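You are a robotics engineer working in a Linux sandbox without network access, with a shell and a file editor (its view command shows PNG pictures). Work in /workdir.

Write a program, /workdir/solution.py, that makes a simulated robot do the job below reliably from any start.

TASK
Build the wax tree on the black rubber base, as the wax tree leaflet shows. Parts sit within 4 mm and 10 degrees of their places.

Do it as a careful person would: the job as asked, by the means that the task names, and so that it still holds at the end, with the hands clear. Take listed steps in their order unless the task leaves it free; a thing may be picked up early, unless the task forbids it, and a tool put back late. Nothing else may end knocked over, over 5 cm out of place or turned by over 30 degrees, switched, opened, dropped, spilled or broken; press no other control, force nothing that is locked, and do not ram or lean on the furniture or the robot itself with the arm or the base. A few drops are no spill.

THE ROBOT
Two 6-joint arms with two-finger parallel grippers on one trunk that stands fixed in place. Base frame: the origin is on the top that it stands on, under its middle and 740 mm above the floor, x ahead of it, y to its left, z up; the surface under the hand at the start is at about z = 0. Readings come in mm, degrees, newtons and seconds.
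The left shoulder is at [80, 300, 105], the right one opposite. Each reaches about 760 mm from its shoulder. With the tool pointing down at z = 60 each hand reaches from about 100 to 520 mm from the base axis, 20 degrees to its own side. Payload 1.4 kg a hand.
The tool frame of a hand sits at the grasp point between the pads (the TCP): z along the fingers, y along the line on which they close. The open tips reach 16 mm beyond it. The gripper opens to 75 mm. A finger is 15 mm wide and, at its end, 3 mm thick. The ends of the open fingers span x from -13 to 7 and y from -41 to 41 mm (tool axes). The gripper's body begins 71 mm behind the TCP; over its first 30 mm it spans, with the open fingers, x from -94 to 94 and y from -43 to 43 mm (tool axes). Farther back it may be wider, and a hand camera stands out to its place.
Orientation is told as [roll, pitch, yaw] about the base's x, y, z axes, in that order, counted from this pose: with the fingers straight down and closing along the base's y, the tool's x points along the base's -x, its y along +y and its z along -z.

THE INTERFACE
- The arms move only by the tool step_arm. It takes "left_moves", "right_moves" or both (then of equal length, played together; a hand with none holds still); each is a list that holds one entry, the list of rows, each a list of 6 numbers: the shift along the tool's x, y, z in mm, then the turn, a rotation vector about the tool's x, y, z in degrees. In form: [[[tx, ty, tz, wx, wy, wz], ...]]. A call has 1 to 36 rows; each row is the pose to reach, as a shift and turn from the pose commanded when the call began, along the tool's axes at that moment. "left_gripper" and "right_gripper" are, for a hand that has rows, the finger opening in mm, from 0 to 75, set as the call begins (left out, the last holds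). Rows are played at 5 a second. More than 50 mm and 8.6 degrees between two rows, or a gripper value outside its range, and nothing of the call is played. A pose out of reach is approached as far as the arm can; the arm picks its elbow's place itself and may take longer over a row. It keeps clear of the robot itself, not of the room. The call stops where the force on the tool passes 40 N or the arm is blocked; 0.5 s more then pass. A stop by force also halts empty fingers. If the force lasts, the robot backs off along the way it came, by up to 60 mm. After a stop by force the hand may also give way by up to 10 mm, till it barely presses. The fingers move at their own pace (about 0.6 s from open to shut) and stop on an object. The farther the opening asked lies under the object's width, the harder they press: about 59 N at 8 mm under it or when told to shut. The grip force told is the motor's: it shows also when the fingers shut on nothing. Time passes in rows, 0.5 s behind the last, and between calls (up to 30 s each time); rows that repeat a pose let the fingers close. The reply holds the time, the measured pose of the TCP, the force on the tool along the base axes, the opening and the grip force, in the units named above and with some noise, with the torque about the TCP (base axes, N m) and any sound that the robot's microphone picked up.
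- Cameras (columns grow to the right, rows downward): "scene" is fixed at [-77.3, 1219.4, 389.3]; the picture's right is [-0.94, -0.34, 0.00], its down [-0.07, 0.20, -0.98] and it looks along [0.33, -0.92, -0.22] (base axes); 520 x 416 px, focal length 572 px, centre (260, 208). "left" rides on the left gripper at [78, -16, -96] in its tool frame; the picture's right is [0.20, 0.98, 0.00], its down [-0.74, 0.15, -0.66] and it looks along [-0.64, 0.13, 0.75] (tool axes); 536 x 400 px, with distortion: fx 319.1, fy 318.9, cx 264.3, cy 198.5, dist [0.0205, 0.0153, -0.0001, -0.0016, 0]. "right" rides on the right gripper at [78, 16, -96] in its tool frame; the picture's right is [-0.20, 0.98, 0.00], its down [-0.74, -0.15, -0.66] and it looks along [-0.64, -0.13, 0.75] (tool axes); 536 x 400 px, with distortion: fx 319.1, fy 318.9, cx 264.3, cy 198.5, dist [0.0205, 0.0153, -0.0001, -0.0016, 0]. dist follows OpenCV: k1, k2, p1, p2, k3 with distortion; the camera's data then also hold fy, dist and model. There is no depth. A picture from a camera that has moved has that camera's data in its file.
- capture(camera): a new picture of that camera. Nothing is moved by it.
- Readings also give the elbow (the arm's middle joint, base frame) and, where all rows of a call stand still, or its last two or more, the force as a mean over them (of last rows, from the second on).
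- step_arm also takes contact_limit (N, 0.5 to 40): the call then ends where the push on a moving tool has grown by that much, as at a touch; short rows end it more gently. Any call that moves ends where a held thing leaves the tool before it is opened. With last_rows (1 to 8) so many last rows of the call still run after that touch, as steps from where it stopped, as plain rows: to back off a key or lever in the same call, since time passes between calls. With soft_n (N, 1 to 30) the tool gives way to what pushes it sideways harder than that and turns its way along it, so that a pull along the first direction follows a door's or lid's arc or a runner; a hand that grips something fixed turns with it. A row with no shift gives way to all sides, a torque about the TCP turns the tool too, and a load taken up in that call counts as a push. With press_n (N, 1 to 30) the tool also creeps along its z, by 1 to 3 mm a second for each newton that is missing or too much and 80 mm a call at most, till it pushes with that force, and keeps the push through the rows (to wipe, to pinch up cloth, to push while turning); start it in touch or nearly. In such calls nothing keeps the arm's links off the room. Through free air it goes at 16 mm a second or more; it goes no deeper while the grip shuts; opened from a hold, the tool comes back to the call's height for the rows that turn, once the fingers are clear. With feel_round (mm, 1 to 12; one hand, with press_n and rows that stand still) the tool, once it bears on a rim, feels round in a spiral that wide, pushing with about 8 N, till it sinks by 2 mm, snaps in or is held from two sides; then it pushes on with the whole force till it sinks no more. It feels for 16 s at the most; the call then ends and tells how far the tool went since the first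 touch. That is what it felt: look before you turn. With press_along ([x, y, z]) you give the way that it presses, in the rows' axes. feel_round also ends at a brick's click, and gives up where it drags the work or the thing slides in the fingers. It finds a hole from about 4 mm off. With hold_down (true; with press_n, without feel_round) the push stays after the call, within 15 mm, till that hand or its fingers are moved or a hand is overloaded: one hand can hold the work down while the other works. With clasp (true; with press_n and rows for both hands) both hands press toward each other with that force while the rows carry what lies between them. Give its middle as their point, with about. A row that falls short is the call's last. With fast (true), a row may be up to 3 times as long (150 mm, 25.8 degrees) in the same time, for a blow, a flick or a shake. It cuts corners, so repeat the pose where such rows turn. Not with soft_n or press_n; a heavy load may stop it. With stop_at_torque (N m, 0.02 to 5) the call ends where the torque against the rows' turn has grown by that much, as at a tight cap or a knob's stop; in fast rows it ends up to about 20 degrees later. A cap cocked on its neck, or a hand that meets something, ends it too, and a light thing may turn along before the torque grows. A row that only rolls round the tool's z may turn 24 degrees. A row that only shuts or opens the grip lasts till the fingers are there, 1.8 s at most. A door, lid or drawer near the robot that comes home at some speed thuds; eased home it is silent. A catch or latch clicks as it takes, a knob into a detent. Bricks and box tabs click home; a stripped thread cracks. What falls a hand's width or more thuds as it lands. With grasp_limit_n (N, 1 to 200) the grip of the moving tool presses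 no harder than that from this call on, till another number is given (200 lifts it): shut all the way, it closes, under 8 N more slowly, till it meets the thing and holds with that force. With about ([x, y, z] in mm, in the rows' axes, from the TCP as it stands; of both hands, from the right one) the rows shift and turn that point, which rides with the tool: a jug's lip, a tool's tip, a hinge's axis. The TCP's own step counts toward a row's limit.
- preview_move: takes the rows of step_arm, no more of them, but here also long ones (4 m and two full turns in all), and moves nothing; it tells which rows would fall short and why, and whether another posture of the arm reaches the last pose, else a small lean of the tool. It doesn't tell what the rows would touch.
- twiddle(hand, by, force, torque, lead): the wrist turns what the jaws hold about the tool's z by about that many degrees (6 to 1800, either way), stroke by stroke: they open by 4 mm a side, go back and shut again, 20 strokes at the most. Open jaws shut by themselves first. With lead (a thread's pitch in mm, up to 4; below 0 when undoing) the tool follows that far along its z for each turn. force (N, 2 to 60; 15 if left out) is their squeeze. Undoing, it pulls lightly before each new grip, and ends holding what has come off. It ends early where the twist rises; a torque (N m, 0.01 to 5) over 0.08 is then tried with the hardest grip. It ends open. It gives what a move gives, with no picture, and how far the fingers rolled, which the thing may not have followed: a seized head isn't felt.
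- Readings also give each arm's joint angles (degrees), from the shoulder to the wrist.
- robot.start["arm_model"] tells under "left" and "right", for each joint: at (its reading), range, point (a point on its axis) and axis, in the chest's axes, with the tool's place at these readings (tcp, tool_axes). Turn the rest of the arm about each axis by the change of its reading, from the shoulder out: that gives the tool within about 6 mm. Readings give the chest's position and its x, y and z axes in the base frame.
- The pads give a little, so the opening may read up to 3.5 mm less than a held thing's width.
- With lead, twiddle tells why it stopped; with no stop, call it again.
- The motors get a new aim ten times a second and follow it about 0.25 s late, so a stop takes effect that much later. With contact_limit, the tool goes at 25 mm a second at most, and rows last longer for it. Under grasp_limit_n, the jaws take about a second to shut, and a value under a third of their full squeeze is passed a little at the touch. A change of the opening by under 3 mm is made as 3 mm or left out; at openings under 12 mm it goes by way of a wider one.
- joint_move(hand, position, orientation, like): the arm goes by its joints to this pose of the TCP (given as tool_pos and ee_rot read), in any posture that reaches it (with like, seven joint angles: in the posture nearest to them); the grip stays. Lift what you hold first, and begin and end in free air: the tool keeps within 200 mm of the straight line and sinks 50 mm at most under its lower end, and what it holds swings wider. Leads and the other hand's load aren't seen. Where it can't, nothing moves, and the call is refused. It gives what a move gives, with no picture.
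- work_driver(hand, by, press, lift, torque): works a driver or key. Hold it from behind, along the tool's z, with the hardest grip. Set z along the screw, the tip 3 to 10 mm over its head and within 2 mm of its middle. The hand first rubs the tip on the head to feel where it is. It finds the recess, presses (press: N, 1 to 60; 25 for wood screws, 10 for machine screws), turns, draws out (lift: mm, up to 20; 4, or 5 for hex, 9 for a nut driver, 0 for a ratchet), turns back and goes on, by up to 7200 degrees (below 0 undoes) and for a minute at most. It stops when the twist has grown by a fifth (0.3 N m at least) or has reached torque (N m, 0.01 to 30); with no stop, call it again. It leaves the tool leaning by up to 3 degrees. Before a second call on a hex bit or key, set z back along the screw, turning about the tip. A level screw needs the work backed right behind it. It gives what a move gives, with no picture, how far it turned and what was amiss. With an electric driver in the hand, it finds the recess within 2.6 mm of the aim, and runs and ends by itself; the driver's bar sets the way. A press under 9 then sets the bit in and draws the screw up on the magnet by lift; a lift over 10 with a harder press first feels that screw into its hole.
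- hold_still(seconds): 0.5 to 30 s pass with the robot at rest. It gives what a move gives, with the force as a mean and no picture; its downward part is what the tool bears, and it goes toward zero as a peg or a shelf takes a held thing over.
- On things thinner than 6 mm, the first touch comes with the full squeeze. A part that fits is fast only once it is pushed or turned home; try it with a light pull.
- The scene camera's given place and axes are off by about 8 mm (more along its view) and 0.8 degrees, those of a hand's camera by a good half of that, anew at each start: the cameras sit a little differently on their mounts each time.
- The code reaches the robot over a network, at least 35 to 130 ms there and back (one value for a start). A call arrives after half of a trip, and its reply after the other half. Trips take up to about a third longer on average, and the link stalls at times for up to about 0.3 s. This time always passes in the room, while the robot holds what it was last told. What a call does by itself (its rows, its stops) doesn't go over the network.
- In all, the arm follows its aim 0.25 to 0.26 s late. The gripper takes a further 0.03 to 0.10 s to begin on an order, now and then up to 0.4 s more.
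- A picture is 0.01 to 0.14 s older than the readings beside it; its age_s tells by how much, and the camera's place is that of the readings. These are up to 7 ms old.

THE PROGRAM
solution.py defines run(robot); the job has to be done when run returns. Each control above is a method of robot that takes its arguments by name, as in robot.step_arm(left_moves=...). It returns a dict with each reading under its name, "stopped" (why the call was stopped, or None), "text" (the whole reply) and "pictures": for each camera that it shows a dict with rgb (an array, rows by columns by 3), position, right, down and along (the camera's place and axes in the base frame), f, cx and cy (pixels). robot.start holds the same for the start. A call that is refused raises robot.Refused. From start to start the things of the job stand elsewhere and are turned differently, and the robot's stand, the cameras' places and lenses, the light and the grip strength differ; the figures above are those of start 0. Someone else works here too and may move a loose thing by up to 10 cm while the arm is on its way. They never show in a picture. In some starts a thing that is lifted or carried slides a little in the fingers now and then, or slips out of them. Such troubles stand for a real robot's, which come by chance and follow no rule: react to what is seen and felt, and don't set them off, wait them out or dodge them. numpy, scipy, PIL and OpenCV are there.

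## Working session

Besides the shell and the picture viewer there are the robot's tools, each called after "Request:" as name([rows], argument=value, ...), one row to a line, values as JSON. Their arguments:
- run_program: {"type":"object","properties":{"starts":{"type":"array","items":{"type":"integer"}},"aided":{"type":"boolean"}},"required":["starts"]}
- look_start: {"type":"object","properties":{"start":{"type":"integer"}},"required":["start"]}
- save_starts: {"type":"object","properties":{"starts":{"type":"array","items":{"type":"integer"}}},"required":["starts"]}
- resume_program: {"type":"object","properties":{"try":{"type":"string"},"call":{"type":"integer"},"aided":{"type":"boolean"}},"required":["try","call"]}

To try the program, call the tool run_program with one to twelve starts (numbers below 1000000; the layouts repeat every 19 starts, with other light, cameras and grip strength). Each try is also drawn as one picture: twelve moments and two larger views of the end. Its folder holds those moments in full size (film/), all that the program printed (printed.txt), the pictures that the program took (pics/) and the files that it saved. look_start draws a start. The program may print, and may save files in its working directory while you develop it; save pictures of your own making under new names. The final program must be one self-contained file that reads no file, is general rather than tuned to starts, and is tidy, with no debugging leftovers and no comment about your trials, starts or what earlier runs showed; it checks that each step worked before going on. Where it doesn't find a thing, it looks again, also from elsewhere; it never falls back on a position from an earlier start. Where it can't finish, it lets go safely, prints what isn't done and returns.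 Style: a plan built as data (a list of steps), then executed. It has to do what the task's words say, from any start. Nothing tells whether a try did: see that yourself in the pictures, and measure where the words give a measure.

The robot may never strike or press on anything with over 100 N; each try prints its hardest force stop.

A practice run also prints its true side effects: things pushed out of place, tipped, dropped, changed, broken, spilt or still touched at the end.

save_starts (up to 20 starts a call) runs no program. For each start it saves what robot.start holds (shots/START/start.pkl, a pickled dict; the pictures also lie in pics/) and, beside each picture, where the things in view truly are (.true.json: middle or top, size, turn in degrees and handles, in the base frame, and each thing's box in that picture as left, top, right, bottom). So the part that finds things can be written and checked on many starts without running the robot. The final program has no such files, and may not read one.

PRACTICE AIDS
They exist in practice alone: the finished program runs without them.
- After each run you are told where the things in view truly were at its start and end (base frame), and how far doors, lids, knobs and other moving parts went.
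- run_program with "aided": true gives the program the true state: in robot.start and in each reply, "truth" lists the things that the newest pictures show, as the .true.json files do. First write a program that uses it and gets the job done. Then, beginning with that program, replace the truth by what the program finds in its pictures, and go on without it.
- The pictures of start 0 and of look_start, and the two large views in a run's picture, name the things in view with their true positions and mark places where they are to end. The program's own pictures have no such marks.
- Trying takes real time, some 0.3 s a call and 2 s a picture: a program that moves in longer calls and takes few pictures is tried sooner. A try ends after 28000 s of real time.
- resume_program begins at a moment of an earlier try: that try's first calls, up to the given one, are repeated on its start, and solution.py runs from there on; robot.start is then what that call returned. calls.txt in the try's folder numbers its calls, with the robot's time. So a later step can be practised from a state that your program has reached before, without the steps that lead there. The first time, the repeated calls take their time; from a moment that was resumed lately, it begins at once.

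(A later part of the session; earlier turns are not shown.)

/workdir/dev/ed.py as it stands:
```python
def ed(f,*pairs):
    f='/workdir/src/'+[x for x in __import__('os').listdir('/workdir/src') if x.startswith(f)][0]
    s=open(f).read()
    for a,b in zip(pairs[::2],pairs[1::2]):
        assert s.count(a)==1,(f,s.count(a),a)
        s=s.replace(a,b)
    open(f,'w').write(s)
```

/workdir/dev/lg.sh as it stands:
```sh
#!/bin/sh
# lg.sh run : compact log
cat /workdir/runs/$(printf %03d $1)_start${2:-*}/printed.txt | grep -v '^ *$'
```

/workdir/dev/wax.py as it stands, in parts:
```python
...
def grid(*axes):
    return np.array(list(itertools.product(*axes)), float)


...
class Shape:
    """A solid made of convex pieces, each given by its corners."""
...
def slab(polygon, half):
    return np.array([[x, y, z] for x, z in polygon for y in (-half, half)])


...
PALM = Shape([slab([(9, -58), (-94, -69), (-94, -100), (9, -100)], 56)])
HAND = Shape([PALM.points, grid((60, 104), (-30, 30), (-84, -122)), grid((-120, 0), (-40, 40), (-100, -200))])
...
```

```bash
cd /workdir && cat src/j_plan.py; cat dev/cmp64.py; cat dev/util.py; cat dev/ed.py; cat dev/part.sh dev/pk.sh dev/ds.sh
```

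```text
# ---------------------------------------------------------------- the job

Step = namedtuple('Step', 'title part count level seats play')
Step.__doc__ = """Sets some parts of one kind. The seats are poses on the part of the trunk at that level, where the base is
at 0. A part that is twisted by more than the play gets straightened."""

CUPS = [spoke @ shift([0, CUP_CIRCLE, 3.4]) for spoke in SPOKES]
PLAN = [
    Step('set the sprue button into the base', 'button', 1, 0, [shift(8.1 * Z)], 60),
    Step('set the first wheel on the button', 'wheel', 1, 1, [shift(30 * Z) @ turn(yaw * Z) for yaw in range(0, 72, 6)], 8),
    Step('set the rings into the first wheel', 'ring', 5, 2, CUPS, 6),
    Step('set the second wheel on the first', 'wheel', 1, 2, [shift(46 * Z)], 4),
    Step('set the crescents into the second wheel', 'crescent', 5, 3, CUPS, 6),
    Step('set the third wheel on the second', 'wheel', 1, 3, [shift(46 * Z)], 4),
    Step('set the drops into the third wheel', 'drop', 5, 4, CUPS, 6),
    Step('set the star on top', 'star', 1, 4, [shift(46 * Z) @ spoke for spoke in SPOKES], 7),
]


class Builder(Fitter):
    """Works through a plan, and sets right what goes wrong on the way."""

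    SPARE_TRIES, TOUCH_UPS, SWEEPS, DEAD_ENDS = 25, 2, 4, 3

    def __init__(self, robot, plan):
        super().__init__(robot)
        self.plan, self.reopened = plan, set()
        self.touch_ups, self.detours, self.sweeps, self.dead_ends = Counter(), Counter(), Counter(), Counter()

    def trunk(self):
        """The base and the parts that are stacked on its axis, from below."""
        bases = sorted(self.loose('base'), key=lambda base: (len(self.borne(base)), len(base.sights)))[-1:]
        parts = [thing for base in bases for thing in self.borne(base) if not thing.kind.foot]
        return bases + sorted(parts, key=lambda thing: len(thing.stack()))

    def seats(self, step):
        """A step's seats. All along the trunk they are in line with the first wheel."""
        trunk = self.trunk()
        return [Seat(parent, pose, step.play, trunk[2] if step.count == 1 and step.level > 2 else None)
                for parent in trunk[step.level:][:1] for pose in step.seats]

    def cover(self, step):
        """The parts of the trunk that lie over a step's parts."""
        return self.trunk()[step.level + 1 + (step.count == 1):]

    def sitting(self, step):
        """The parts that a step has set so far, with their seats."""
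        seats = self.seats(step)
        return {thing: min(seats, key=lambda seat: seat.distance(thing))
                for thing in self.things if seats and thing.parent is seats[0].parent and thing.name == step.part}

    def free(self, step):
        taken = self.sitting(step).values()
        return [seat for seat in self.seats(step) if len(taken) < step.count and not any(seat.pose is each.pose for each in taken)]

    def holds(self, step):
        return sum(seat.holds(thing) for thing, seat in self.sitting(step).items()) == step.count

    def askew(self, step):
        """The parts of a step that are worth setting right, with their seats. One that is out of bounds gets twice the tries,
        and is worth taking a single part off the tree again."""
        cover = self.cover(step)
        if cover and (self.borne(cover[0]) or step.title in self.reopened or self.holds(step)):
            return {}

        def need(thing, seat):
            return seat.skews(thing) if seat.has_home(thing) and seat.holds(thing) else 2

        return {thing: seat for thing, seat in self.sitting(step).items()
                if self.touch_ups[thing] < self.TOUCH_UPS * need(thing, seat)}

    def supply(self, step):
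        """The parts off the tree that may serve in a step. A wheel that bears patterns belongs to their tier."""
        patterns = [each.part for each in self.plan if each.level == step.level + 1]
        things = [thing for thing in self.things if thing.name == step.part and thing.proven and not thing.stack()[1:]]
        return ([thing for thing in things if any(each.name in patterns for each in self.borne(thing))]
                or [thing for thing in things if not self.borne(thing)])

    def missing(self, steps):
        """What has yet to be found for some steps."""
        wanted = Counter(['base'] + [step.part for step in steps for _ in range(step.count)])
        return wanted - Counter(thing.name for thing in self.things if thing.proven and (thing.parent or not thing.misses))

    def outlook(self, step, seat):
        """How awkward the patterns of the later steps will be if this step's part goes into a seat."""
        cost = 0
        for later in self.plan:
            if later.count > 1 and self.loose(later.part):
                parts = sorted(self.loose(later.part), key=lambda thing: thing.pose[0, 3])
                thing, tier = parts[len(parts) // 2], seat.pose @ shift(46 * (later.level - step.level - 1) * Z)
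                transfers = self.transfers(thing, thing.pose, [Seat(seat.parent, tier @ pose) for pose in later.seats])
                cost += sum(min(transfer.cost, 60) ** 2 / 30 for transfer in transfers)
        return cost

    def rescue(self, step, thing):
        """The next transfer for a part that is hard to bring. It may go by way of the table, or another may make room for it."""
        sitting, free = self.sitting(step), self.free(step)
        moves = {tenant: cheapest(self.transfers(tenant, tenant.place(), free)) for tenant in sitting}
        seats = free + [seat._replace(tenant=tenant) for tenant, seat in sitting.items() if moves[tenant].cost < self.AWKWARD]
        relay = self.relay(thing, seats)
        relay = relay._replace(cost=relay.cost + self.AWKWARD / 2 * self.detours[thing])
        best = cheapest(self.transfers(thing, thing.place(), seats) + [relay])
        return moves.get(best.seat and best.seat.tenant, best)

    def choose(self, step):
        """The next transfer: the easiest where there is a choice, and the hardest first where all have to be made.
        If there seem to be too many patterns, those count that were seen the most."""
        things = sorted(self.supply(step), key=lambda thing: -len(thing.sights))[:len(self.free(step)) if step.count > 1 else None]
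        best = cheapest(self.rescue(step, thing) for thing in things if thing.kind.foot and fallen(thing.pose))
        if best.cost < np.inf:
            return best
        table = [self.transfers(thing, thing.place(), self.free(step)) for thing in things]
        by_seat, by_thing = ([best for best in map(cheapest, rows) if best.cost < self.AWKWARD] for rows in (zip(*table), table))
        if not by_seat:
            return cheapest(self.rescue(step, thing) for thing in things)
        if step.count > 1:
            return max(by_seat + by_thing, key=lambda transfer: transfer.cost)
        return min(by_seat, key=lambda transfer: transfer.cost + (len(by_seat) > 1 and self.outlook(step, transfer.seat)))

    def places_for(self, thing, steps):
        return [seat for step in steps if thing in self.supply(step) and not self.cover(step) for seat in self.free(step)]

    def removal(self):
        """The transfer that takes the top of the trunk down to the table."""
        top = self.trunk()[-1]
        return cheapest(self.transfers(top, top.place(), self.rests(top, np.eye(4))))

    def cramped(self, step, thing):
        """Whether a part has fallen into a tight spot, from which it is hard to take."""
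        return (fallen(thing.pose) and self.space(thing.middle()[None], self.obstacles([thing]))[0] < 25
                and self.rescue(step, thing).cost > self.AWKWARD)

    def dislodge(self, step, things):
        """Sweeps one of some parts of a step out of its spot. Tells whether it did."""
        swept = self.sweeps[step.title] < self.SWEEPS and any(map(self.sweep, things))
        self.sweeps[step.title] += swept
        return swept

    def bring(self, step):
        """Brings one of a step's parts; what covers its seats has to come off first, and one in a tight spot has to come out."""
        transfer = NO_TRANSFER
        if self.supply(step) and self.cover(step):
            transfer = self.removal()
        elif self.supply(step) and self.free(step):
            if self.dislodge(step, (thing for thing in self.supply(step) if self.cramped(step, thing))):
                return
            transfer = self.choose(step)
            if transfer.cost > 4 * self.AWKWARD and step.count == 1 and self.dislodge(step, self.supply(step)):
                return
        if transfer.cost == np.inf:
            self.dead_ends[step.title] += 1
            raise Trouble(f'no way is seen to {step.title}')
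        self.move(*transfer[1:])
        self.detours[transfer.thing] += not transfer.seat.parent

    def touch_up(self, step):
        """Makes a move to set one of a step's parts right, if that is called for and can be done. Tells whether it did."""
        for thing, seat in self.askew(step).items():
            if self.cover(step):
                self.reopened.add(step.title)
                transfer = self.removal()
                if transfer.cost < self.AWKWARD:
                    self.move(*transfer[1:])
                return True
            home, place, grips = seat.has_home(thing), thing.place(), None
            if home and thing.kind.foot:
                place = seat.midway(thing)
                grips = [next(self.grips(thing.kind, place))]
            transfer, = self.transfers(thing, place, [seat], grips)
            if transfer.cost < (self.AWKWARD if home and seat.holds(thing) else np.inf):
                self.touch_ups[thing] += 1
                (self.straighten if home else self.move)(*transfer[1:])
                return True
        return False

    def advance(self, steps):
        """Makes the next move that some steps need. Tells whether they need none."""
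        due = [step for step in steps if len(self.sitting(step)) < step.count][:1]
        for arm in self.arms:
            if arm.held:
                self.deliver(arm, self.places_for(arm.held, due))
                return False
        for step in steps:
            if step in due:
                self.bring(step)
                return False
            if self.touch_up(step):
                return False
        return True

    def recover(self):
        """Gets the hands clear after a mishap, feels whether they still hold anything, and looks for what is gone."""
        for arm in self.arms:
            if arm.held:
                arm.grip(0)
                arm.held.loosen(self.jolt(arm.held))
                if arm.opening < 2:
                    self.lose(arm, self.places_for(arm.held, self.plan))
            balls = self.obstacles(self.load(arm))
            if self.clearance(arm, arm.joints[None], arm.opening, balls)[0] < 15 or arm.tool.place()[2, 3] < 70:
                arm.lift(45)
            arm.settle()
            self.look(arm, explore=True)
        self.survey(lambda: not self.missing(self.plan), self.MOST_VIEWS // 5)

    def persist(self, action, tries):
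        """Repeats an action till it succeeds, and recovers from its troubles. Tells whether it did."""
        for _ in range(tries):
            try:
                if action():
                    return True
            except (Trouble, self.robot.Refused) as trouble:
                print(f'Trying again: {trouble}.')
                with suppress(Trouble, self.robot.Refused):
                    self.recover()
        return False

    def take_stock(self):
        self.survey(lambda: self.loose('leaflet') and not self.missing(self.plan))
        return not self.missing(self.plan)

    def do(self, steps):
        """Does the last of some steps, and sees to it that the earlier ones still hold."""
        def attempt():
            hopeful = [step for step in steps if self.dead_ends[step.title] < self.DEAD_ENDS]
            self.survey(lambda: not self.missing(hopeful), self.MOST_VIEWS // (3 if any(map(self.supply, hopeful)) else 1))
            if not self.missing(self.plan):
                self.losses.clear()
            return self.advance(hopeful)

        return self.persist(attempt, steps[-1].count + self.SPARE_TRIES)

    def withdraw(self):
        """Puts down what a hand still holds, and folds the arms."""
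        for arm in self.arms:
            if arm.held:
                self.deliver(arm, [])
            self.travel(arm, TUCKED)
        return True

    def build(self):
        """Gives the steps that are not done."""
        for arm in self.arms:
            arm.settle()
            self.look(arm, explore=True)
        self.persist(self.take_stock, 3)
        for count in range(1, len(self.plan) + 1):
            if not self.do(self.plan[:count]):
                break
        self.persist(self.withdraw, 4)
        return [step for step in self.plan if not self.holds(step)]


def run(robot):
    undone = Builder(robot, PLAN).build()
    for step in undone:
        print(f'Not done: {step.title}.')
    if not undone:
        print('The wax tree stands as the leaflet shows it.')
from util import *
import glob,random,importlib.util
spec=importlib.util.spec_from_file_location('old','/tmp/wax_old.py');old=importlib.util.module_from_spec(spec);spec.loader.exec_module(old)
new=Pilot.clearance
fs=sorted(glob.glob('/workdir/runs/'+sys.argv[2]+'_*/ck_*.pkl'));random.seed(int(sys.argv[1]));random.shuffle(fs)
t0=time.time();same=0
for f in fs:
    if time.time()-t0>200: break
    W,_=unpickle(f)
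    if any(a.held for a in W.arms): continue
    due=[s for s in W.plan if len(W.sitting(s))<s.count][:1]
    if not due or not W.supply(due[0]) or not W.free(due[0]) or any(fallen(t.pose) for t in W.supply(due[0])): continue
    r=[]
    for c in (old.Pilot.clearance,new):
        Pilot.clearance=c;r.append(W.choose(due[0]))
    a,b=r
    if abs(a.cost-b.cost)<0.5: same+=1;continue
    d=lambda t:f"{t.cost:.0f} {t.arm and t.arm.side} w{t.width} tilt {t.arm and (180-lean(t.grasp))*-np.sign(t.grasp[2,0]):.0f}"
    print(f[14:],due[0].part,d(a),'|',d(b),flush=True)
print('same',same)
import sys,pickle,time,re
sys.path.insert(0,'/workdir/x');sys.path.insert(0,'/workdir/dev')
import wax
from wax import *
from sheet import sheet
np.set_printoptions(precision=2,suppress=True,linewidth=200)
def overlay(W,arm,pic,sc=2,gamma=.8):
    im=cv2.resize((255*(pic.rgb.clip(0,255)/255)**gamma).astype(np.uint8),None,fx=sc,fy=sc,interpolation=cv2.INTER_CUBIC)
    hands,things=W.solids(arm)
    for t,s in list(things.items())+[(None,h) for h in hands]:
        P,N=pic.contour(s,W.hiding(arm,t) if t else [])
        c=(255,128,0) if t is None else (255,0,255) if t.misses else (0,255,255) if t.proven else (255,255,255)
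        for u in((pic.pixels(carry(s.pose,P))+.5)*sc).astype(int): im[u[1],u[0]]=c;im[u[1],u[0]-1]=c
    return im[::-1,::-1].copy()
def desc(t):
    T=t.place();return f"{t.name}({T[0,3]:.1f},{T[1,3]:.1f},{T[2,3]:.1f} y{heading(T[:3,0]):.0f} l{lean(T):.1f} e{len(t.sights)} m{len(t.misses)})"
class Rec:
    """robot proxy that counts calls and logs replies"""
    def __init__(s,robot):
        s._r=robot;s.start=robot.start;s.Refused=robot.Refused;s.n=0;s.last=robot.start;s.log=[];s.t0=time.time();s.truth=None;s.where={}
    def __getattr__(s,name):
        if name.startswith('_'): raise AttributeError(name)
        def f(**k):
            s.n+=1;r=getattr(s._r,name)(**k)
            if name!='capture': s.last=r
            else: s.truth=r.get('truth')
            ex={a:b for a,b in r.items() if not a.startswith(('left','right','chest','truth','pictures','text','time_s')) and b}
            if ex: print('   !!',s.n,name,ex)
            tx=[l for l in r['text'].splitlines() if not l.startswith(('left_','right_','chest','time_s','truth'))]
            key=re.sub(r'[-0-9.]','',str(tx)[:150])
            if tx and name=='step_arm' and (key not in s.where or 'short' in key): print('   !!',s.n,str(tx)[:400]);s.where[key]=1
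            for t in r.get('truth') or []:
                if 'base' in t['name'] or 'board' in t['name']:
                    p=np.array(t['centre']);q=s.where.get(t['name'],p)
                    if norm(p-q)>1.9: print('   !! moved',s.n,t['name'],q,p)
                    s.where[t['name']]=p
            return r
        return f
    def __getstate__(s): return {'n':s.n}
def snap(W,arm,tag):
    cv2.imwrite(f'o_{W.robot.n:04d}_{arm.side[0]}_{tag}.jpg',overlay(W,arm,W.lastpic)[...,::-1],[1,92])
_cap=World.capture
def cap(s,arm):
    World.lastpic=_cap(s,arm);return World.lastpic
World.capture=cap
def save(W,extra=None):
    pickle.dump((W,extra),open(f'ck_{W.robot.n}.pkl','wb'));print('CHECKPOINT',W.robot.n)
class _Any(tuple):
    def __new__(c,*a): return tuple.__new__(c,a)
class _U(pickle.Unpickler):
    def find_class(s,m,n): return _Any if n=='Step' else super().find_class(m,n)
def unpickle(path):
    W,extra=_U(open(path,'rb')).load();W.plan=wax.PLAN;W.__dict__.setdefault('touch_ups',Counter());W.__dict__.setdefault('dead_ends',Counter());W.__dict__.setdefault('sweeps',Counter());W.ground.__dict__.setdefault('end',370);W.__dict__.setdefault('detours',Counter());W.__dict__.setdefault('reopened',set());[(a.__dict__.setdefault('trail',[]),a.__dict__.setdefault('strays',np.zeros(6))) for a in W.arms];W.arms[0].mate,W.arms[1].mate=W.arms[::-1];return W,extra
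def load(path,R):
    W,extra=unpickle(path);R.n=W.robot.n;W.robot=R
    for a in W.arms: a.robot=R
    return W,extra
def tree(W):
    o=[]
    for st in PLAN:
        sit=sorted(W.sitting(st).items(),key=lambda p:heading(p[1].pose[:3,3]))
        if sit: o.append(st.part[:2]+' '+' '.join((lambda f:f"{f.twist:+.0f}/{f.tilt:.0f}"+(f"(b{f.beside:.1f} h{f.height:.1f})" if max(f.beside,abs(f.height))>1.5 else ''))(seat.offset(t))+'?'*len(t.misses) for t,seat in sit))
    print('TREE',' | '.join(o))
def instrument(R,every=True):
    ol=World.look;oln=World.learn;ot=World.track;notes=[]
    def learn(s,rates,fit,floor):
        o=oln(s,rates,fit,floor);notes.append(f'{fit.share:.2f}/{fit.count}/{o[1]:.0f}');return o
    def track(s,p,arm,t,*a):
        M,H=t.seen_from(arm.camera);sg=np.sqrt(np.linalg.eigvalsh((H@s.belief.spread@H.T)[:2,:2])[-1])
        n=len(notes);r=ot(s,p,arm,t,*a)
        if len(notes)>n and t.kind.foot and sg>5: notes[-1]+=f'~{sg:.0f}'
        if len(notes)>n: notes[-1]=t.name[:2]+('*' if t.parent and not isinstance(t.parent,Thing) else '')+notes[-1]
        elif r is False: notes.append(t.name[:2]+'MISS')
        return r
    def look(s,arm,explore=False,steady=()):
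        notes.clear();before=list(s.things);seen=ol(s,arm,explore,steady)
        o=f"{R.n} t{R.last['time_s']} look {arm.side[0]} "+' '.join(notes)
        new=[desc(t) for t in s.things if t not in before];lost=[desc(t) for t in before if t not in s.things]
        if new:o+=f' NEW {new}'
        if lost:o+=f' LOST {lost}'
        print(o)
        f=getattr(World,'focus',None)
        if f and f[0] in s.things:
            t,seat=f;M,H=t.seen_from(seat.parent);print('      in seat',six_of(inv(seat.place())@t.place()),'sd',np.sqrt(np.diag(H@s.belief.spread@H.T))[:3],'on',six_of(seat.parent.place()) if seat.parent else '')
        if every: snap(s,arm,'')
        back=inv(arm.camera.place())
        pickle.dump(dict(n=R.n,truth=R.truth,side=arm.side,cam=arm.camera.place(),tools=[(back@a.tool.place(),a.opening) for a in s.arms],things=[(t.name,back@t.place(),seen.get(t),len(t.misses)) for t in s.things]),open('looks.pkl','ab'))
        return seen
    World.look=look;World.learn=learn;World.track=track
    on=Arm.nudge;og=Arm.glide;ogr=Arm.grip;op=Arm.play;om=Arm.mend;osk=Arm.sink;opr=Arm.press;oput=Fitter.put
    def nudge(a,c):
        q=a.joints;tag[0]='nudge';on(a,c);print('      nudge',c,'got',a.joints-q)
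    def glide(a,g,*b,**k):
        tag[0]='glide'
        try: og(a,g,*b,**k)
        finally: print('      glide',a.side,g.round(),'err',a.joints-g,a.tool.place()[:3,3].round(),'F',a.force)
    def mend(a,g,r):
        print('      error',r@(g-a.joints));return om(a,g,r)
    def grip(a,*b,**k):
        tag[0]='grip';ogr(a,*b,**k);print('      grip',b,a.opening,R.last[a.side+'_gripper_force'])
    def sink(a,p,d):
        q=a.joints;tag[0]='sink';osk(a,p,d);print(f'      SINK {d:.1f}',a.joints-q,'F',a.force)
    def press(a,g,p,f):
        q=a.joints;tag[0]='press';opr(a,g,p,f);print('      PRESS',f,g-q,'got',a.joints-q,'F',R.log[-2]['F'])
    def play(a,rows,*b,**k):
        e=dict(n=R.n,side=a.side,tag=tag[0],q0=a.joints,aim0=a.aim,rows=np.vstack(rows),held=a.held and a.held.name)
        op(a,rows,*b,**k);e.update(q1=a.joints,F=a.force);R.log.append(e);pickle.dump(e,open('moves.pkl','ab'))
    def put(s,arm,seat,*b):
        World.focus=(arm.held,seat)
        try: return oput(s,arm,seat,*b)
        finally: World.focus=None
    opick=Fitter.approach;oadv=Builder.advance
    def pick(s,arm,t,g,w,*a):
        print('PICK',R.n,arm.side,desc(t),'width',w,'tilt %.0f'%((180-lean(g))*-np.sign(g[2,0])));opick(s,arm,t,g,w,*a)
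    def advance(s,step):
        save(s);tree(s)
        return oadv(s,step)
    ost=Fitter.straighten
    def straighten(s,arm,t,g,w,seat):
        print('STRAIGHTEN',R.n,t.name,np.array(seat.offset(t)))
        World.focus=(t,seat)
        try: ost(s,arm,t,g,w,seat)
        finally: World.focus=None;print('STRAIGHTENED',R.n,t.name,np.array(seat.offset(t)))
    Fitter.straighten=straighten
    ors=World.respin
    def respin(s,p,t,*a):
        q=t.pose;r=ors(s,p,t,*a)
        if r: print('RESPIN',R.n,t.name,six_of(inv(q)@t.pose)[3:])
        return r
    World.respin=respin
    opk=Fitter.pick
    def pk(s,arm,t,g,w): opk(s,arm,t,g,w);print('in hand',six_of(t.pose@g))
    Fitter.pick=pk
    och=Builder.choose
    def choose(s,*a):
        t=time.time();r=och(s,*a);print('choose cost %.0f'%r.cost,'relay' if r.seat and not r.seat.parent else '','%.1f s'%(time.time()-t));return r
    Builder.choose=choose
    osw=Fitter.sweep
    def sweep(s,t):
        t0=time.time();b=min(s.strokes(t),key=lambda k:k[0],default=None)
        print('   !! SWEEP',R.n,desc(t),b and (round(b[0]) if b[0]<1e9 else 'inf',b[1].side,b[2][:3,3].round(),b[3][:3,3].round(),round(180-lean(b[2]))),'%.1f s'%(time.time()-t0))
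        return osw(s,t)
    Fitter.sweep=sweep
    Fitter.approach=pick;Builder.advance=advance
    tag=[''];Arm.nudge=nudge;Arm.glide=glide;Arm.grip=grip;Arm.play=play;Arm.mend=mend;Arm.sink=sink;Arm.press=press;Fitter.put=put
def records(path):
    f=open(path,'rb')
    while True:
        try: yield pickle.load(f)
        except EOFError: return

def ed(f,*pairs):
    f='/workdir/src/'+[x for x in __import__('os').listdir('/workdir/src') if x.startswith(f)][0]
    s=open(f).read()
    for a,b in zip(pairs[::2],pairs[1::2]):
        assert s.count(a)==1,(f,s.count(a),a)
        s=s.replace(a,b)
    open(f,'w').write(s)
#!/bin/sh
# part.sh run start from to [width]
/workdir/dev/lg.sh $1 $2 | awk -v a=$3 -v b=$4 '/^[0-9]+ t/{n=$1} /^CHECKPOINT/{n=$2} n>=a&&n<=b' | cut -c1-${5:-170}
#!/bin/sh
# pk.sh run start [from [to]]: picks and troubles
grep -E '^[0-9]+ t|Trying|SWEEP|PICK|DROP |choose|moved|Not done' /workdir/runs/$(printf %03d $1)_start$2/printed.txt | sed -E 's/(width [0-9]+)\.[0-9]*/\1/' | cut -c1-125 | awk -v a=${3:-0} -v b=${4:-99999} '/^[0-9]+ t/{n=$1;next} /^PICK/{n=$2} n<a||n>b{next} /^choose/{c=$3" "$4;next} {print (/^PICK/?"":n" ")$0" "c; c=""}'
#!/bin/sh
for d in /workdir/runs/$(printf %03d $1)_start*; do echo "== ${d##*start}: drops $(grep -c '!! DROP' $d/printed.txt) $(grep -E 'Not done|stands as|Traceback' $d/printed.txt | tr '\n' ' ')"; grep TREE $d/printed.txt | tail -1; grep 'Trying' $d/printed.txt | grep -v 'on purpose' | cut -c1-110 | sort | uniq -c; done
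```

```bash
cd /workdir && cp dev/wax.py /tmp/wax_old.py && cp -r src src_082 && cd dev && cat > e67.py <<'EOF'
from ed import ed
ed('c_', '''HAND = Shape([PALM.points, grid((60, 104), (-30, 30), (-84, -122)), grid((-120, 0), (-40, 40), (-100, -200))])
HEADROOM = np.where(HAND.points[:, 0] < 0, 13, 2)  # what each of its corners needs over the table
''', '''HAND = Shape([slab([(9, -58), (-102, -60), (-102, -100), (9, -100)], 56), grid((60, 104), (-30, 30), (-84, -122)),
              grid((-120, 0), (-40, 40), (-100, -200))])
''')
ed('i_', '(body > HEADROOM).all(1)', '(body > 2).all(1)')
EOF
python e67.py; cd ..; sh dev/build.sh; grep -n "class Ground" -A48 src/g_world.py; sed -n 1,166p src/f_arm.py
```

```text
3:class Ground:
4-    """A map of where the table has been seen to be bare. Elsewhere there may be boards, blocks and bars."""
5-
6-    CELL, CLUTTER = 4, 18
7-    XS, YS = np.arange(0, 680, CELL), np.arange(-520, 760, CELL)
8-    POINTS = grid(XS, YS, [0])
9-
10-    def __init__(self):
11-        self.bare, self.margins = np.zeros(len(self.POINTS)), np.full(len(self.POINTS), -np.inf)
12-        self.end = FEET['left'][1] + 70  # how far to the left it is known to bear things; the wall beyond looks just like it
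13-
14-    def note(self, picture, camera, hidden):
15-        seen = carry(inv(camera), self.POINTS)
16-        pixels, far = picture.pixels(seen), norm(seen, axis=1)
17-        shown = picture.shows(pixels, 1) & (seen[:, 2] > 1) & (far < min(2.5 * camera[2, 3], 450))
18-        column, row = pixels[shown].round().astype(int).T
19-        grey = picture.grey[row, column]
20-        # A low view misses the bare spots behind things.
21-        trust = 0.5 * (1 - hidden[row, column]) * np.where(grey, 1, (camera[2, 3] / far[shown]) ** 3)
22-        self.bare[shown] += trust * (grey - self.bare[shown])
23-        bare = np.uint8(self.bare > 0.3).reshape(len(self.XS), -1)
24-        outside, inside = (cv2.distanceTransform(mask, cv2.DIST_L2, 5).ravel() for mask in (bare, 1 - bare))
25-        self.margins = self.CELL * (outside - inside)
26-
27-    def margin(self, points):
28-        """How far the table is bare round each point."""
29-        cells = ((points - self.POINTS[0]) / self.CELL).round().astype(int)
30-        return self.margins[np.ravel_multi_index((cells[..., 0], cells[..., 1]), (len(self.XS), len(self.YS)), 'clip')]
31-
32-    def height(self, points, berths):
33-        """How high each point has to be to give the clutter a berth."""
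34-        return np.interp(self.margin(points) - berths, (-8, 12), (1, 0)) * (self.CLUTTER + berths / 3)
35-
36-
37-class World:
38-    """The arms and the things that their cameras have found."""
39-
40-    BOARD_TOP = 14
41-    LONE = 0.03  # where more of its outline has merged, a crescent may be just the end of a green bar
42-    SHOVE = [4, 4, 0.05, 0.1, 0.1, 6]  # how a thing may move on the table,
43-    WOBBLE = [0.3, 0.3, 0.6, 3, 3, 4]  # in its seat,
44-    SLIDE = [3, 0.5, 3, 3, 9, 3]  # and in the fingers, along the tool's axes
45-
46-    def __init__(self, robot):
47-        self.robot, self.belief, self.ground, self.things = robot, Belief(), Ground(), []
48-        left, right = self.arms = [Arm(robot, side, self.belief) for side in FEET]
49-        left.mate, right.mate = right, left
50-        self.losses = []  # where things have gone missing
51-        self.bearings = []  # directions in which the right camera has seen things that the left one found
# ---------------------------------------------------------------- moving an arm

class Arm:
    KICK = np.array([2, 1.45, 1.4, 1.35, 1.5, 1.35])  # a jerk of one row stirs a joint at this many times its friction
    YIELD = np.array([0.45, 0.65, 0.65, 0.45, 0.4, 0.4])  # and the joint follows this share of the rest
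    FINEST = np.array([0.08, 0.2, 0.2, 0.06, 0.06, 0.06])  # give or take this much

    def __init__(self, robot, side, belief):
        self.robot, self.side, self.stand = robot, side, shift(FEET[side])
        data = robot.start['pictures'][side]
        eye = shift(data['position'])
        eye[:3, :3] = Rotation.from_matrix(np.c_[data['right'], data['down'], data['along']]).as_matrix()
        self.foot = Frame(belief, None, self.stand, variance([2, 2, 3, 0.7, 0.9, 0.01]))
        self.tool = Tool(belief, self.foot)
        self.camera = Frame(belief, self.tool, inv(self.told(robot.start)) @ eye, variance([3, 3, 5, 0.4, 0.4, 0.4]))
        self.lens = Lens(data)
        self.kicks, self.drags, self.strays = np.array([self.KICK, self.KICK]), np.ones((2, 6)), np.zeros(6)
        self.mate, self.held, self.deliveries, self.finger_fits, self.trail = None, None, 0, 0, []
        self.aim = inverse(inv(self.stand) @ self.told(robot.start))
        self.read(robot.start)

    def told(self, reply):
        pose = shift(reply[f'{self.side}_tool_pos'])
        pose[:3, :3] = Rotation.from_euler('xyz', reply[f'{self.side}_ee_rot'], degrees=True).as_matrix()
        return pose @ FINGERS_DOWN

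    def read(self, reply):
        """Takes the joints from their own readings and from the tool's, which together are finer than either."""
        self.angles, self.opening = list(reply[f'{self.side}_joint angles']), reply[f'{self.side}_opening']
        self.force = np.array(reply[f'{self.side}_contact_force'])
        mirror = 1 if self.side == 'right' else -1
        rough = (np.delete(self.angles, 2) - [0, 0, 0, 0, 90, 0]) * [mirror, 1, 1, 1, -mirror, mirror]
        weights = np.repeat([0.3, 0.75], 3)
        miss = six_of(inv(self.stand @ forward(rough)[0]) @ self.told(reply)) * weights
        rates = jacobian(rough) * weights[:, None]
        self.joints = rough + np.linalg.solve(rates.T @ rates + np.eye(6), rates.T @ miss)
        self.tool.follow(self.joints, self.aim)

    def solve(self, poses):
        """The readings at which the tool truly has these poses."""
        return inverse(inv(self.foot.place()) @ poses) - self.tool.offset()

    def poses(self, joints):
        return self.foot.place() @ forward(joints + self.tool.offset())[0]

    def rates(self, point):
        """How a point of the tool moves and turns, along the table's axes, for a degree of each joint."""
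        frame = self.tool.place() @ shift(point)
        return adjoint(shift(-frame[:3, 3]) @ self.tool.place()) @ jacobian(self.joints + self.tool.offset())

    def solids(self):
        tool = self.tool.place()
        fingers = [Solid('black', shape, tool @ shift(side * self.opening / 2 * Y)) for side, shape in FINGERS.items()]
        return fingers + [Solid('black', PALM, tool)]

    def settle(self):
        """Sets the aim to where the arm is, so that rows count from a known pose."""
        pose = self.stand @ forward(self.joints)[0]
        angles = Rotation.from_matrix((pose @ FINGERS_DOWN)[:3, :3]).as_euler('xyz', degrees=True)
        with suppress(self.robot.Refused):
            reply = self.robot.joint_move(hand=self.side, position=pose[:3, 3].tolist(), orientation=angles.tolist(),
                                          like=self.angles)
            self.aim = self.joints
            self.read(reply)

    def play(self, rows, opening=None, **options):
        """Plays rows of joint angles, with more rows between those that lie too far apart."""
        rows = np.vstack([self.aim, *rows])
        poses = forward(rows)[0]
        steps = six_of(inv(poses[:-1]) @ poses[1:])
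        parts = 1 + np.maximum(norm(steps[:, :3], axis=1) / 47, norm(steps[:, 3:], axis=1) / 8.2).astype(int)
        rows = np.vstack([np.linspace(a, b, n + 1)[1:] for a, b, n in zip(rows, rows[1:], parts)])
        if opening is not None:
            options[f'{self.side}_gripper'] = float(min(opening, 75))
        for chunk in np.array_split(rows, -(-len(rows) // 36)):
            moves = six_of(inv(forward(self.aim)[0]) @ forward(chunk)[0])
            reply = self.robot.step_arm(**{f'{self.side}_moves': [moves.tolist()]}, **options)
            self.aim = chunk[-1]
            self.read(reply)
            if reply['stopped'] or 'out of reach' in reply['text']:
                for arm in (self, self.mate) if reply['stopped'] else [self]:  # a stop ends the commands of both arms
                    arm.aim = arm.joints
                    arm.settle()
                raise Trouble(reply['stopped'] or f'the {self.side} arm does not reach its goal')

    def grip(self, opening, **options):
        self.play([self.aim] * 2, opening, **options)

    def lead(self, joints, way):
        """How far the aim has to be ahead of joints that are to move in a way."""
        back, forth = friction(joints) * self.drags
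        return np.where(way > 0, forth, -back) * (way != 0)

    def course(self, goal, pace, straight):
        """The rows that lead to a posture, on the shortest way for the joints or for the tool."""
        way = goal - self.joints
        poses = forward(np.linspace(self.joints, goal, 9))[0]
        steps = 8 * six_of(inv(poses[:-1]) @ poses[1:])
        count = 2 + int(max(norm(steps[:, :3], axis=1).max() / 26, norm(steps[:, 3:], axis=1).max() / 5) / pace)
        halfway = inverse(poses[0] @ motion(six_of(inv(poses[0]) @ poses[-1]) / 2))
        bow = 4 * (halfway - self.joints - way / 2) * straight
        shares = (1 - np.cos(np.linspace(0, np.pi, count + 1)[1:, None])) / 2
        slopes = way + (1 - 2 * shares) * bow
        return self.joints + shares * (way + (1 - shares) * bow) + self.lead(goal, slopes * (np.abs(slopes) > 0.3))

    def glide(self, goal, opening=None, pace=1.0, straight=False, **options):
        """Goes to a posture, and learns from where the joints stop how much they drag."""
        rows = self.course(goal, pace, straight)
        self.play([rows, rows[-1], goal], opening, **options)
        self.strays[:] = 0
        short, lead = goal - self.joints, rows[-1] - goal
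        if norm(jacobian(goal) @ short / np.repeat([25, 4], 3)) > 1:
            self.settle()
            raise Trouble(f'the {self.side} arm fell short')
        lesson = np.clip(short * lead / (lead ** 2 + 0.01), -0.4, 0.4)
        self.drags = np.clip(self.drags + 0.2 * lesson * [lead < 0, lead > 0], 0.5, 2)

    def lift(self, height):
        self.glide(raised(self.joints, height), pace=0.4, straight=True)

    def press(self, goal, point, force):
        """Goes to a posture nearby and bears down at a point of the tool. Then it lets up and stays where it is."""
        lead = -force * self.rates(point)[2] / (1000 * RAD * STIFFNESS)
        rows = self.course(goal, 0.15, False)
        self.play([rows, rows[-1] + lead / 2] + [rows[-1] + lead] * 2)
        self.play([self.joints])

    def sink(self, point, depth):
        """Lowers a point of the tool by the shoulder alone, on a known arc, while friction locks the other joints."""
        self.nudge(-SHOULDER * depth / self.rates(point)[2, 1])

    def nudge(self, change):
        """Turns joints by a little. Small turns are made as jerks, whose size is learnt from how far the joints follow."""
        start, sign, size = self.joints, np.sign(change), np.abs(change)
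        jerked, which = size < 0.6, ((sign > 0).astype(int), np.arange(6))
        lag, lead = friction(start)[which], self.lead(start, change * ~jerked)
        first = np.where(jerked, sign * (self.kicks[which] * lag + size / self.YIELD), lead + 0.7 * change)
        self.play([start + row for row in [first] + [lead + change] * (0 if jerked.all() else 3) + [change]])
        followed = (self.joints - start) * sign
        lesson = np.clip(0.4 * (size - followed) / self.YIELD, -0.3, 0.3) / lag + 0.08 * (followed < 0.04)
        self.kicks[which] = np.clip(self.kicks[which] + lesson * jerked * (size > 0), 0.6, 2.8)
        self.strays += 0.5 * (np.abs(followed - size) - self.strays) * jerked * (size > 0)

    def strictness(self, point, tolerance):
        """Like `rates`, in tolerances; a shift sideways counts as it will be when the shoulder has made up the height."""
        rates = self.rates(point)
        slant = rates[:, 1] / rates[2, 1] * [1, 1, 0, 1, 1, 1]
        return (rates - np.outer(slant, rates[2])) / np.array(tolerance)[:, None]

    def mend(self, goal, rates):
        """Nudges the arm toward a posture by those few joints that promise the most, and rather not by those that have
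        strayed lately. Tells whether any nudge promised a gain."""
        error = rates @ (goal - self.joints)
        chosen = grid(*[(0, 1)] * 6)
        changes = chosen * (np.linalg.pinv(rates * chosen[:, None]) @ error)
        scatter = chosen * np.clip(0.06 + 0.35 * np.abs(changes), self.FINEST, 0.25) * norm(rates, axis=0)
        left = ((error - changes @ rates.T) ** 2).sum(1)
        costs = left + left ** 2 / 8 + (scatter ** 2).sum(1)
        gainful, wary = costs < costs[0], chosen @ (np.maximum(self.strays - 0.2, 0) * norm(rates, axis=0)) ** 2
        if not gainful.any():
            return False
        change = changes[gainful][(costs + wary)[gainful].argmin()]
        if leeway(self.joints + change) < 0:
            raise Trouble(f'the {self.side} arm does not reach that far')
        self.nudge(change / max(1, np.abs(change).max() / 4))
        return True
```

```bash
cd /workdir && sh dev/part.sh 82 178 795 850 190 | head -150
```

```text
795 t937.4 look r cr*0.99/71/2
      glide right [-90.  -5. 133.  50.  25. -89.] err [-0.06 -0.07 -0.22  0.5   0.05  0.07] [  89. -522.   21.] F [-0.7  0.6  1.1]
      grip (np.float64(23.900000000000002),) 25.6 0.1
      grip (np.float64(32.6),) 32.6 0.1
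      glide right [-93.  -6. 128.  58.  25. -92.] err [-0.14  0.29 -0.12 -0.12  0.   -0.31] [  77. -523.   44.] F [-0.4 -1.5 -0.2]
      glide right [-93.  -8. 122.  66.  25. -93.] err [ 0.13 -0.08  0.19 -0.31  0.02  0.11] [  78. -524.   79.] F [ 0.9  0.9 -0.8]
801 t945.8 look r cr0.96/79/1
CHECKPOINT 801
TREE bu -0/1 | wh +0/0 | ri +6/0 +2/1 +0/0 +3/0 +1/0 | wh +2/0 | cr -1/0 -0/0 +3/0 -1/7
choose cost 23  8.0 s
PICK 801 left crescent(290.1,35.6,86.7 y-8 l0.3 e18 m0) width 6 tilt 40
      glide left [-58.  -1.  97.  59.  31. -43.] err [ 0.27  0.18 -0.27 -0.29 -0.14  0.06] [285.  35. 179.] F [0.2 0.  0.2]
803 t955.1 look l 0.88/137/654 wh0.88/137/6 0.96/84/316 0.96/84/32 cr0.96/84/10 0.96/55/178 cr0.96/55/20 0.95/61/584 0.95/61/52 cr0.95/61/14 1.00/13/39 ri1.00/13/3 0.91/35/85 0.91/35/46 cr0.
      glide left [-60.   5.  99.  61.  40. -62.] err [ 0.15 -0.21  0.57 -0.12 -0.08  0.27] [290.  40. 145.] F [-0.3  1.2 -1. ]
805 t957.8 look l wh0.88/180/5 wh0.91/74/9 cr0.98/100/4 0.98/82/446 0.98/82/53 ri0.98/82/16 cr1.00/65/3 cr0.95/59/6 ri1.00/49/13 0.96/47/226 ri0.96/47/13 cr0.96/53/9 0.86/36/28 ri0.86/36/8 0
      glide left [-62.   4. 107.  54.  43. -65.] err [ 0.11 -0.11  0.54 -0.34 -0.17  0.19] [286.  37. 115.] F [-0.2  0.1 -0.5]
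807 t959.7 look l wh0.94/142/1 wh0.97/149/1 cr0.95/87/3 ri0.98/110/2 cr0.88/51/2 cr0.86/58/2 ri0.94/54/3 ri0.98/60/2 ri0.97/67/6 ri0.94/35/7 dr1.00/30/1 dr1.00/28/1
      error [ 0.91 -3.42 -0.49 -0.29 -0.76  0.13]
      nudge [ 0.    0.    0.    0.    0.   -1.58] got [ 0.05  0.01  0.01  0.02 -0.03 -1.99]
809 t961.5 look l wh0.93/143/1 wh0.98/151/1 ba1.00/44/1 cr0.99/91/0 ri0.99/110/3 cr0.86/49/2 ri1.00/42/2 cr0.84/57/1 ri0.90/58/2 ri0.98/51/2 ri0.97/31/4 dr1.00/29/2 dr1.00/27/0 dr0.93/15/1
      error [ 0.02  0.18 -0.51  1.41 -0.66 -0.52]
      nudge [0.   0.   0.   0.   0.   0.38] got [ 0.03  0.    0.01 -0.02  0.    0.48]
811 t962.8 look l wh0.94/139/1 wh0.97/153/0 cr0.97/92/0 ri0.98/118/0 cr0.90/48/1 cr0.85/60/0 ri0.98/44/1 ri0.97/60/2 ri0.98/52/1 ri0.97/32/2 dr1.00/29/1 dr1.00/27/1 dr0.94/16/1
      error [ 0.22 -0.56 -0.5   1.07 -0.79 -0.33]
      grip (0,) 5.9 6.2
813 t964.6 look l wh0.94/148/0 wh0.97/154/1 ba1.00/43/0 0.86/91/27 cr0.86/91/8 ri0.97/116/6 cr*0.95/20/1 0.88/59/151 cr0.88/59/18 ri0.97/40/2 0.69/56/53 ri0.69/56/3 cr0.92/25/4 0.96/49/112 r
      grip (0,) 5.6 28.7
      glide left [-59.   7. 102.  58.  37. -65.] err [ 0.04 -0.07  0.26 -0.17 -0.08  0.05] [290.  37. 116.] F [-0.2  0.8  1. ]
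      glide left [-59.   7.  89.  71.  37. -65.] err [-0.07  0.11 -0.14 -0.17  0.03  0.11] [289.  35. 171.] F [-0.1 -0.2  0. ]
817 t970.8 look l wh0.91/170/3 cr*0.98/43/2 0.96/82/168 cr0.96/82/14 1.00/50/149 cr1.00/50/15 ri0.87/15/3 ri0.96/26/5 1.00/66/605 1.00/66/49 cr1.00/66/14 ri0.83/26/17 dr1.00/25/1 dr0.88/25/1
in hand [ 0.58  0.22  0.7   0.69 -1.23  1.56]
      glide left [-59.   2.  88.  69.  30. -52.] err [ 0.45 -0.01 -0.23 -0.38  0.12  0.  ] [277.  30. 205.] F [-0.7  0.2  0.1]
      glide left [-41. -15. 107.  49.   6.  -7.] err [-0.08 -0.02 -0.23 -0.12  0.39 -0.31] [307.  93. 209.] F [ 0.  -1.2  1.4]
      glide left [-41. -14. 113.  46.   8.  -9.] err [-0.2  -0.08  0.    0.08  0.1  -0.33] [304.  98. 169.] F [-0.9 -0.2 -0.7]
822 t977.4 look l wh0.94/157/4 cr1.00/92/5 cr*0.97/41/3 cr0.98/60/8 ri0.90/49/19 cr1.00/28/2 ri0.93/15/2 dr0.93/30/6 le1.00/39/2
      in seat [-1.15 -2.47 53.04 -0.13 -0.21  0.19] sd [0.54 0.19 0.19] on [294.54  68.67  83.74  -0.06   0.33  39.98]
      glide right [-61. -28. 110.  84.   0.   0.] err [ 0.44  0.14 -0.38  0.32 -0.1   0.11] [ 130. -414.  187.] F [-0.2 -0.5  0.2]
      glide right [ -1. -28. 110.  84.   0.   0.] err [-0.08 -0.05  0.29 -0.54 -0.32  0.59] [ 201. -300.  185.] F [ 0.8  0.1 -1. ]
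      glide right [ 28.  -0. 104.  48.  49. -54.] err [ 0.02 -0.04 -0.14 -0.06  0.03 -0.26] [322. -51. 172.] F [ 0.9  0.9 -0.6]
826 t992.7 look l wh0.96/159/1 cr1.00/88/2 cr*0.97/39/3 cr1.00/58/2 ri0.94/48/9 cr0.91/32/1 ri0.94/17/1 dr0.93/30/3 le1.00/39/0
      in seat [-0.86 -2.34 52.94 -0.12 -0.4   0.18] sd [0.49 0.16 0.17] on [294.5   68.67  83.75  -0.01   0.27  39.96]
827 t992.7 look r wh0.90/111/3 wh0.90/39/2 ri0.84/44/9 cr1.00/44/4 cr0.91/35/3 ri0.94/31/4 ri1.00/28/4 cr*0.91/32/3 cr0.81/33/2 ri0.94/36/6 ri1.00/25/4 dr1.00/19/3 dr1.00/18/1
      in seat [-0.81 -2.28 52.92 -0.56 -0.01  0.66] sd [0.23 0.14 0.13] on [294.57  68.68  83.69   0.02   0.2   39.94]
      glide left [-41. -15. 123.  36.   8.  -8.] err [-0.27 -0.01 -0.23  0.24  0.17  0.06] [305.  99. 132.] F [ 0.5 -0.4  0.7]
829 t994.9 look l wh0.92/205/2 wh0.90/51/7 cr1.00/95/3 cr0.98/66/4 ri0.93/101/4 cr*0.95/41/2 ri0.97/64/1 ri0.94/87/11 cr0.96/30/2 ri1.00/21/1 dr0.84/19/1 dr0.97/33/1
      in seat [ 0.29 -1.28 16.14 -0.11 -1.39 -0.3 ] sd [0.24 0.08 0.12] on [294.56  68.73  83.67   0.04   0.17  39.95]
830 t994.9 look r wh0.92/114/1 wh0.90/42/2 ri0.84/49/7 cr1.00/41/1 cr0.91/35/2 ri0.93/30/4 ri1.00/26/2 cr*0.94/31/6 cr0.83/29/3 ri1.00/35/4 ri1.00/24/1 dr1.00/19/0 dr1.00/18/0
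      in seat [ 0.06 -1.32 16.24 -0.38 -1.25  0.07] sd [0.18 0.08 0.1 ] on [294.58  68.72  83.64   0.04   0.14  39.93]
      error [ 2.86  3.77 -2.83 -0.04 -0.21 -0.06]
      nudge [0.   0.79 0.   0.   0.   1.16] got [-0.14  0.87 -0.02  0.01 -0.01  1.09]
832 t997.0 look l wh0.96/208/0 wh0.92/60/4 cr0.99/82/3 cr1.00/65/3 ri0.96/114/3 cr*0.97/42/2 ri0.98/93/2 ri0.98/82/9 cr0.93/28/4 ri1.00/24/1 dr0.90/21/4 dr0.97/33/2
      in seat [ 0.03 -0.23 11.59  0.53 -0.38 -0.94] sd [0.21 0.07 0.11] on [294.59  68.76  83.62   0.05   0.14  39.93]
833 t997.0 look r wh0.94/116/1 wh0.88/40/2 ri0.88/41/2 cr1.00/43/1 cr0.91/35/2 ri0.93/30/3 ri1.00/25/2 cr*0.90/31/4 cr0.82/28/4 ri0.94/36/3 ri1.00/25/1 dr1.00/19/1 dr1.00/18/0
      in seat [ 0.05 -0.23 11.59  0.41 -0.37 -0.74] sd [0.17 0.07 0.09] on [294.6   68.76  83.6    0.05   0.12  39.91]
      nudge [0.   1.27 0.   0.   0.   0.  ] got [ 0.03  1.38 -0.07  0.09  0.02 -0.  ]
      SINK 6.8 [ 0.03  1.38 -0.07  0.09  0.02 -0.  ] F [ 0.6 -1.2  0.5]
835 t999.0 look l wh0.94/207/1 wh0.96/80/2 cr0.99/95/3 cr1.00/65/3 ri0.97/115/3 ri0.99/107/1 cr*0.93/29/1 ri0.96/89/11 ri0.92/24/3 cr1.00/25/2 dr1.00/25/1 dr0.91/33/1
      in seat [-0.08 -0.18  4.59  0.69  0.8  -0.9 ] sd [0.41 0.13 0.16] on [294.66  68.82  83.6    0.11   0.2   40.01]
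836 t999.0 look r wh0.90/114/1 wh0.83/41/2 ri0.96/45/5 cr0.98/43/2 cr1.00/39/2 ri0.93/29/2 ri1.00/25/2 cr*0.88/24/3 cr0.89/28/2 ri1.00/36/2 ri1.00/25/1 dr1.00/19/1 dr1.00/18/0
      in seat [-0.19 -0.2   4.7   0.57  0.88 -0.68] sd [0.24 0.12 0.14] on [294.64  68.79  83.57   0.06   0.16  39.96]
      grip (np.float64(8.899999999999999),) 9.1 0.1
      grip (np.float64(17.6),) 18.1 0.1
839 t1001.7 look l wh0.93/202/0 wh0.96/78/1 cr0.95/92/3 cr1.00/65/4 ri0.97/120/2 ri1.00/98/0 cr0.93/57/3 ri0.96/91/8 ri0.95/22/2 dr0.96/25/0 dr0.94/33/1
      in seat [-0.34 -0.14 -0.17  1.63  5.29 -0.21] sd [0.44 0.15 0.16] on [294.62  68.87  83.53   0.2    0.18  39.96]
840 t1001.7 look r wh0.94/113/1 wh0.88/40/1 ri0.93/45/5 cr0.98/41/1 cr0.97/37/2 ri0.90/30/1 ri1.00/25/2 cr0.72/26/2 cr0.89/30/2 ri1.00/36/2 ri1.00/24/0 dr1.00/19/1 dr1.00/18/0
      in seat [-0.4  -0.13 -0.14  1.68  5.13 -0.14] sd [0.24 0.14 0.13] on [294.63  68.86  83.51   0.14   0.13  39.91]
      glide left [-42. -13. 111.  47.   8.  -7.] err [-0.04 -0.13  0.42 -0.2  -0.04  0.11] [304.  98. 169.] F [-0.5  1.   0. ]
842 t1004.4 look l wh0.93/153/1 cr1.00/88/1 cr0.98/59/1 cr0.91/57/1 ri0.96/50/3 cr1.00/33/1 ri0.94/18/2 dr0.97/30/2 le1.00/38/1
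      in seat [-0.44 -0.08 -0.16  1.79  5.31 -0.08] sd [0.24 0.12 0.14] on [294.51  68.77  83.54   0.12   0.04  39.84]
843 t1004.4 look r wh0.90/115/1 wh0.88/40/3 ri0.95/44/4 cr1.00/42/2 cr0.89/38/2 ri0.93/29/1 ri1.00/26/2 cr0.86/35/1 cr0.85/28/2 ri0.97/35/1 ri1.00/25/1 dr1.00/19/1 dr1.00/18/0
      in seat [-0.45 -0.07 -0.16  1.82  5.46 -0.02] sd [0.2  0.11 0.11] on [294.63  68.74  83.53   0.07   0.07  39.82]
CHECKPOINT 843
TREE bu +0/0 | wh -2/0 | ri +5/7 -5/7 -13/9 +5/7 -13/8 | wh +7/0 | cr +13/8 +0/6 -13/6 +1/7
STRAIGHTEN 843 wheel [ 0.23 -0.43  0.11  7.02]
PICK 843 left wheel(294.6,68.7,83.5 y40 l0.1 e22 m0) width 19 tilt 25
      glide right [ -0. -28. 110.  84.   0.   0.] err [-0.3  -0.01  0.07  0.19  0.11 -0.2 ] [ 199. -298.  185.] F [-0.6 -0.5  0.2]
      glide left [-41. -15. 107.  49.   7.  -7.] err [-0.13 -0.17 -0.29  0.24  0.18 -0.48] [306.  92. 211.] F [ 0.2  0.1 -0.1]
      glide left [-40.   4.  86.  74. -16.  43.] err [-0.07  0.1   0.03 -0.07  0.14 -0.21] [294.  72. 189.] F [ 0.3  0.4 -0.1]
847 t1016.0 look l wh0.95/123/1 cr0.96/67/1 cr1.00/59/0 cr0.96/51/1 cr1.00/51/1 le1.00/54/1
      in seat [-0.22  0.03 -0.42 -0.09 -0.04  7.05] sd [0.09 0.1  0.08] on [294.74  68.91  37.98   0.18   0.1   32.8 ]
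      glide left [-40.   3.  95.  67. -16.  43.] err [-0.02  0.34 -0.32  0.27  0.27 -0.24] [295.  73. 157.] F [ 0.3 -1.5  0.7]
849 t1018.0 look l wh0.90/147/2 wh0.84/62/6 cr0.95/76/2 cr0.99/75/2 ri1.00/33/3 cr0.98/57/1 ri0.98/45/5 cr0.98/56/1 ri0.96/27/2 le1.00/56/2
      in seat [-0.23 -0.   -0.38 -0.16 -0.05  6.98] sd [0.08 0.09 0.07] on [294.69  69.03  37.92   0.28   0.15  32.86]
      glide left [-40.   3. 101.  60. -16.  43.] err [-0.25  0.29 -0.14  0.24  0.25 -0.25] [294.  73. 127.] F [ 0.5 -0.4 -0.4]
```

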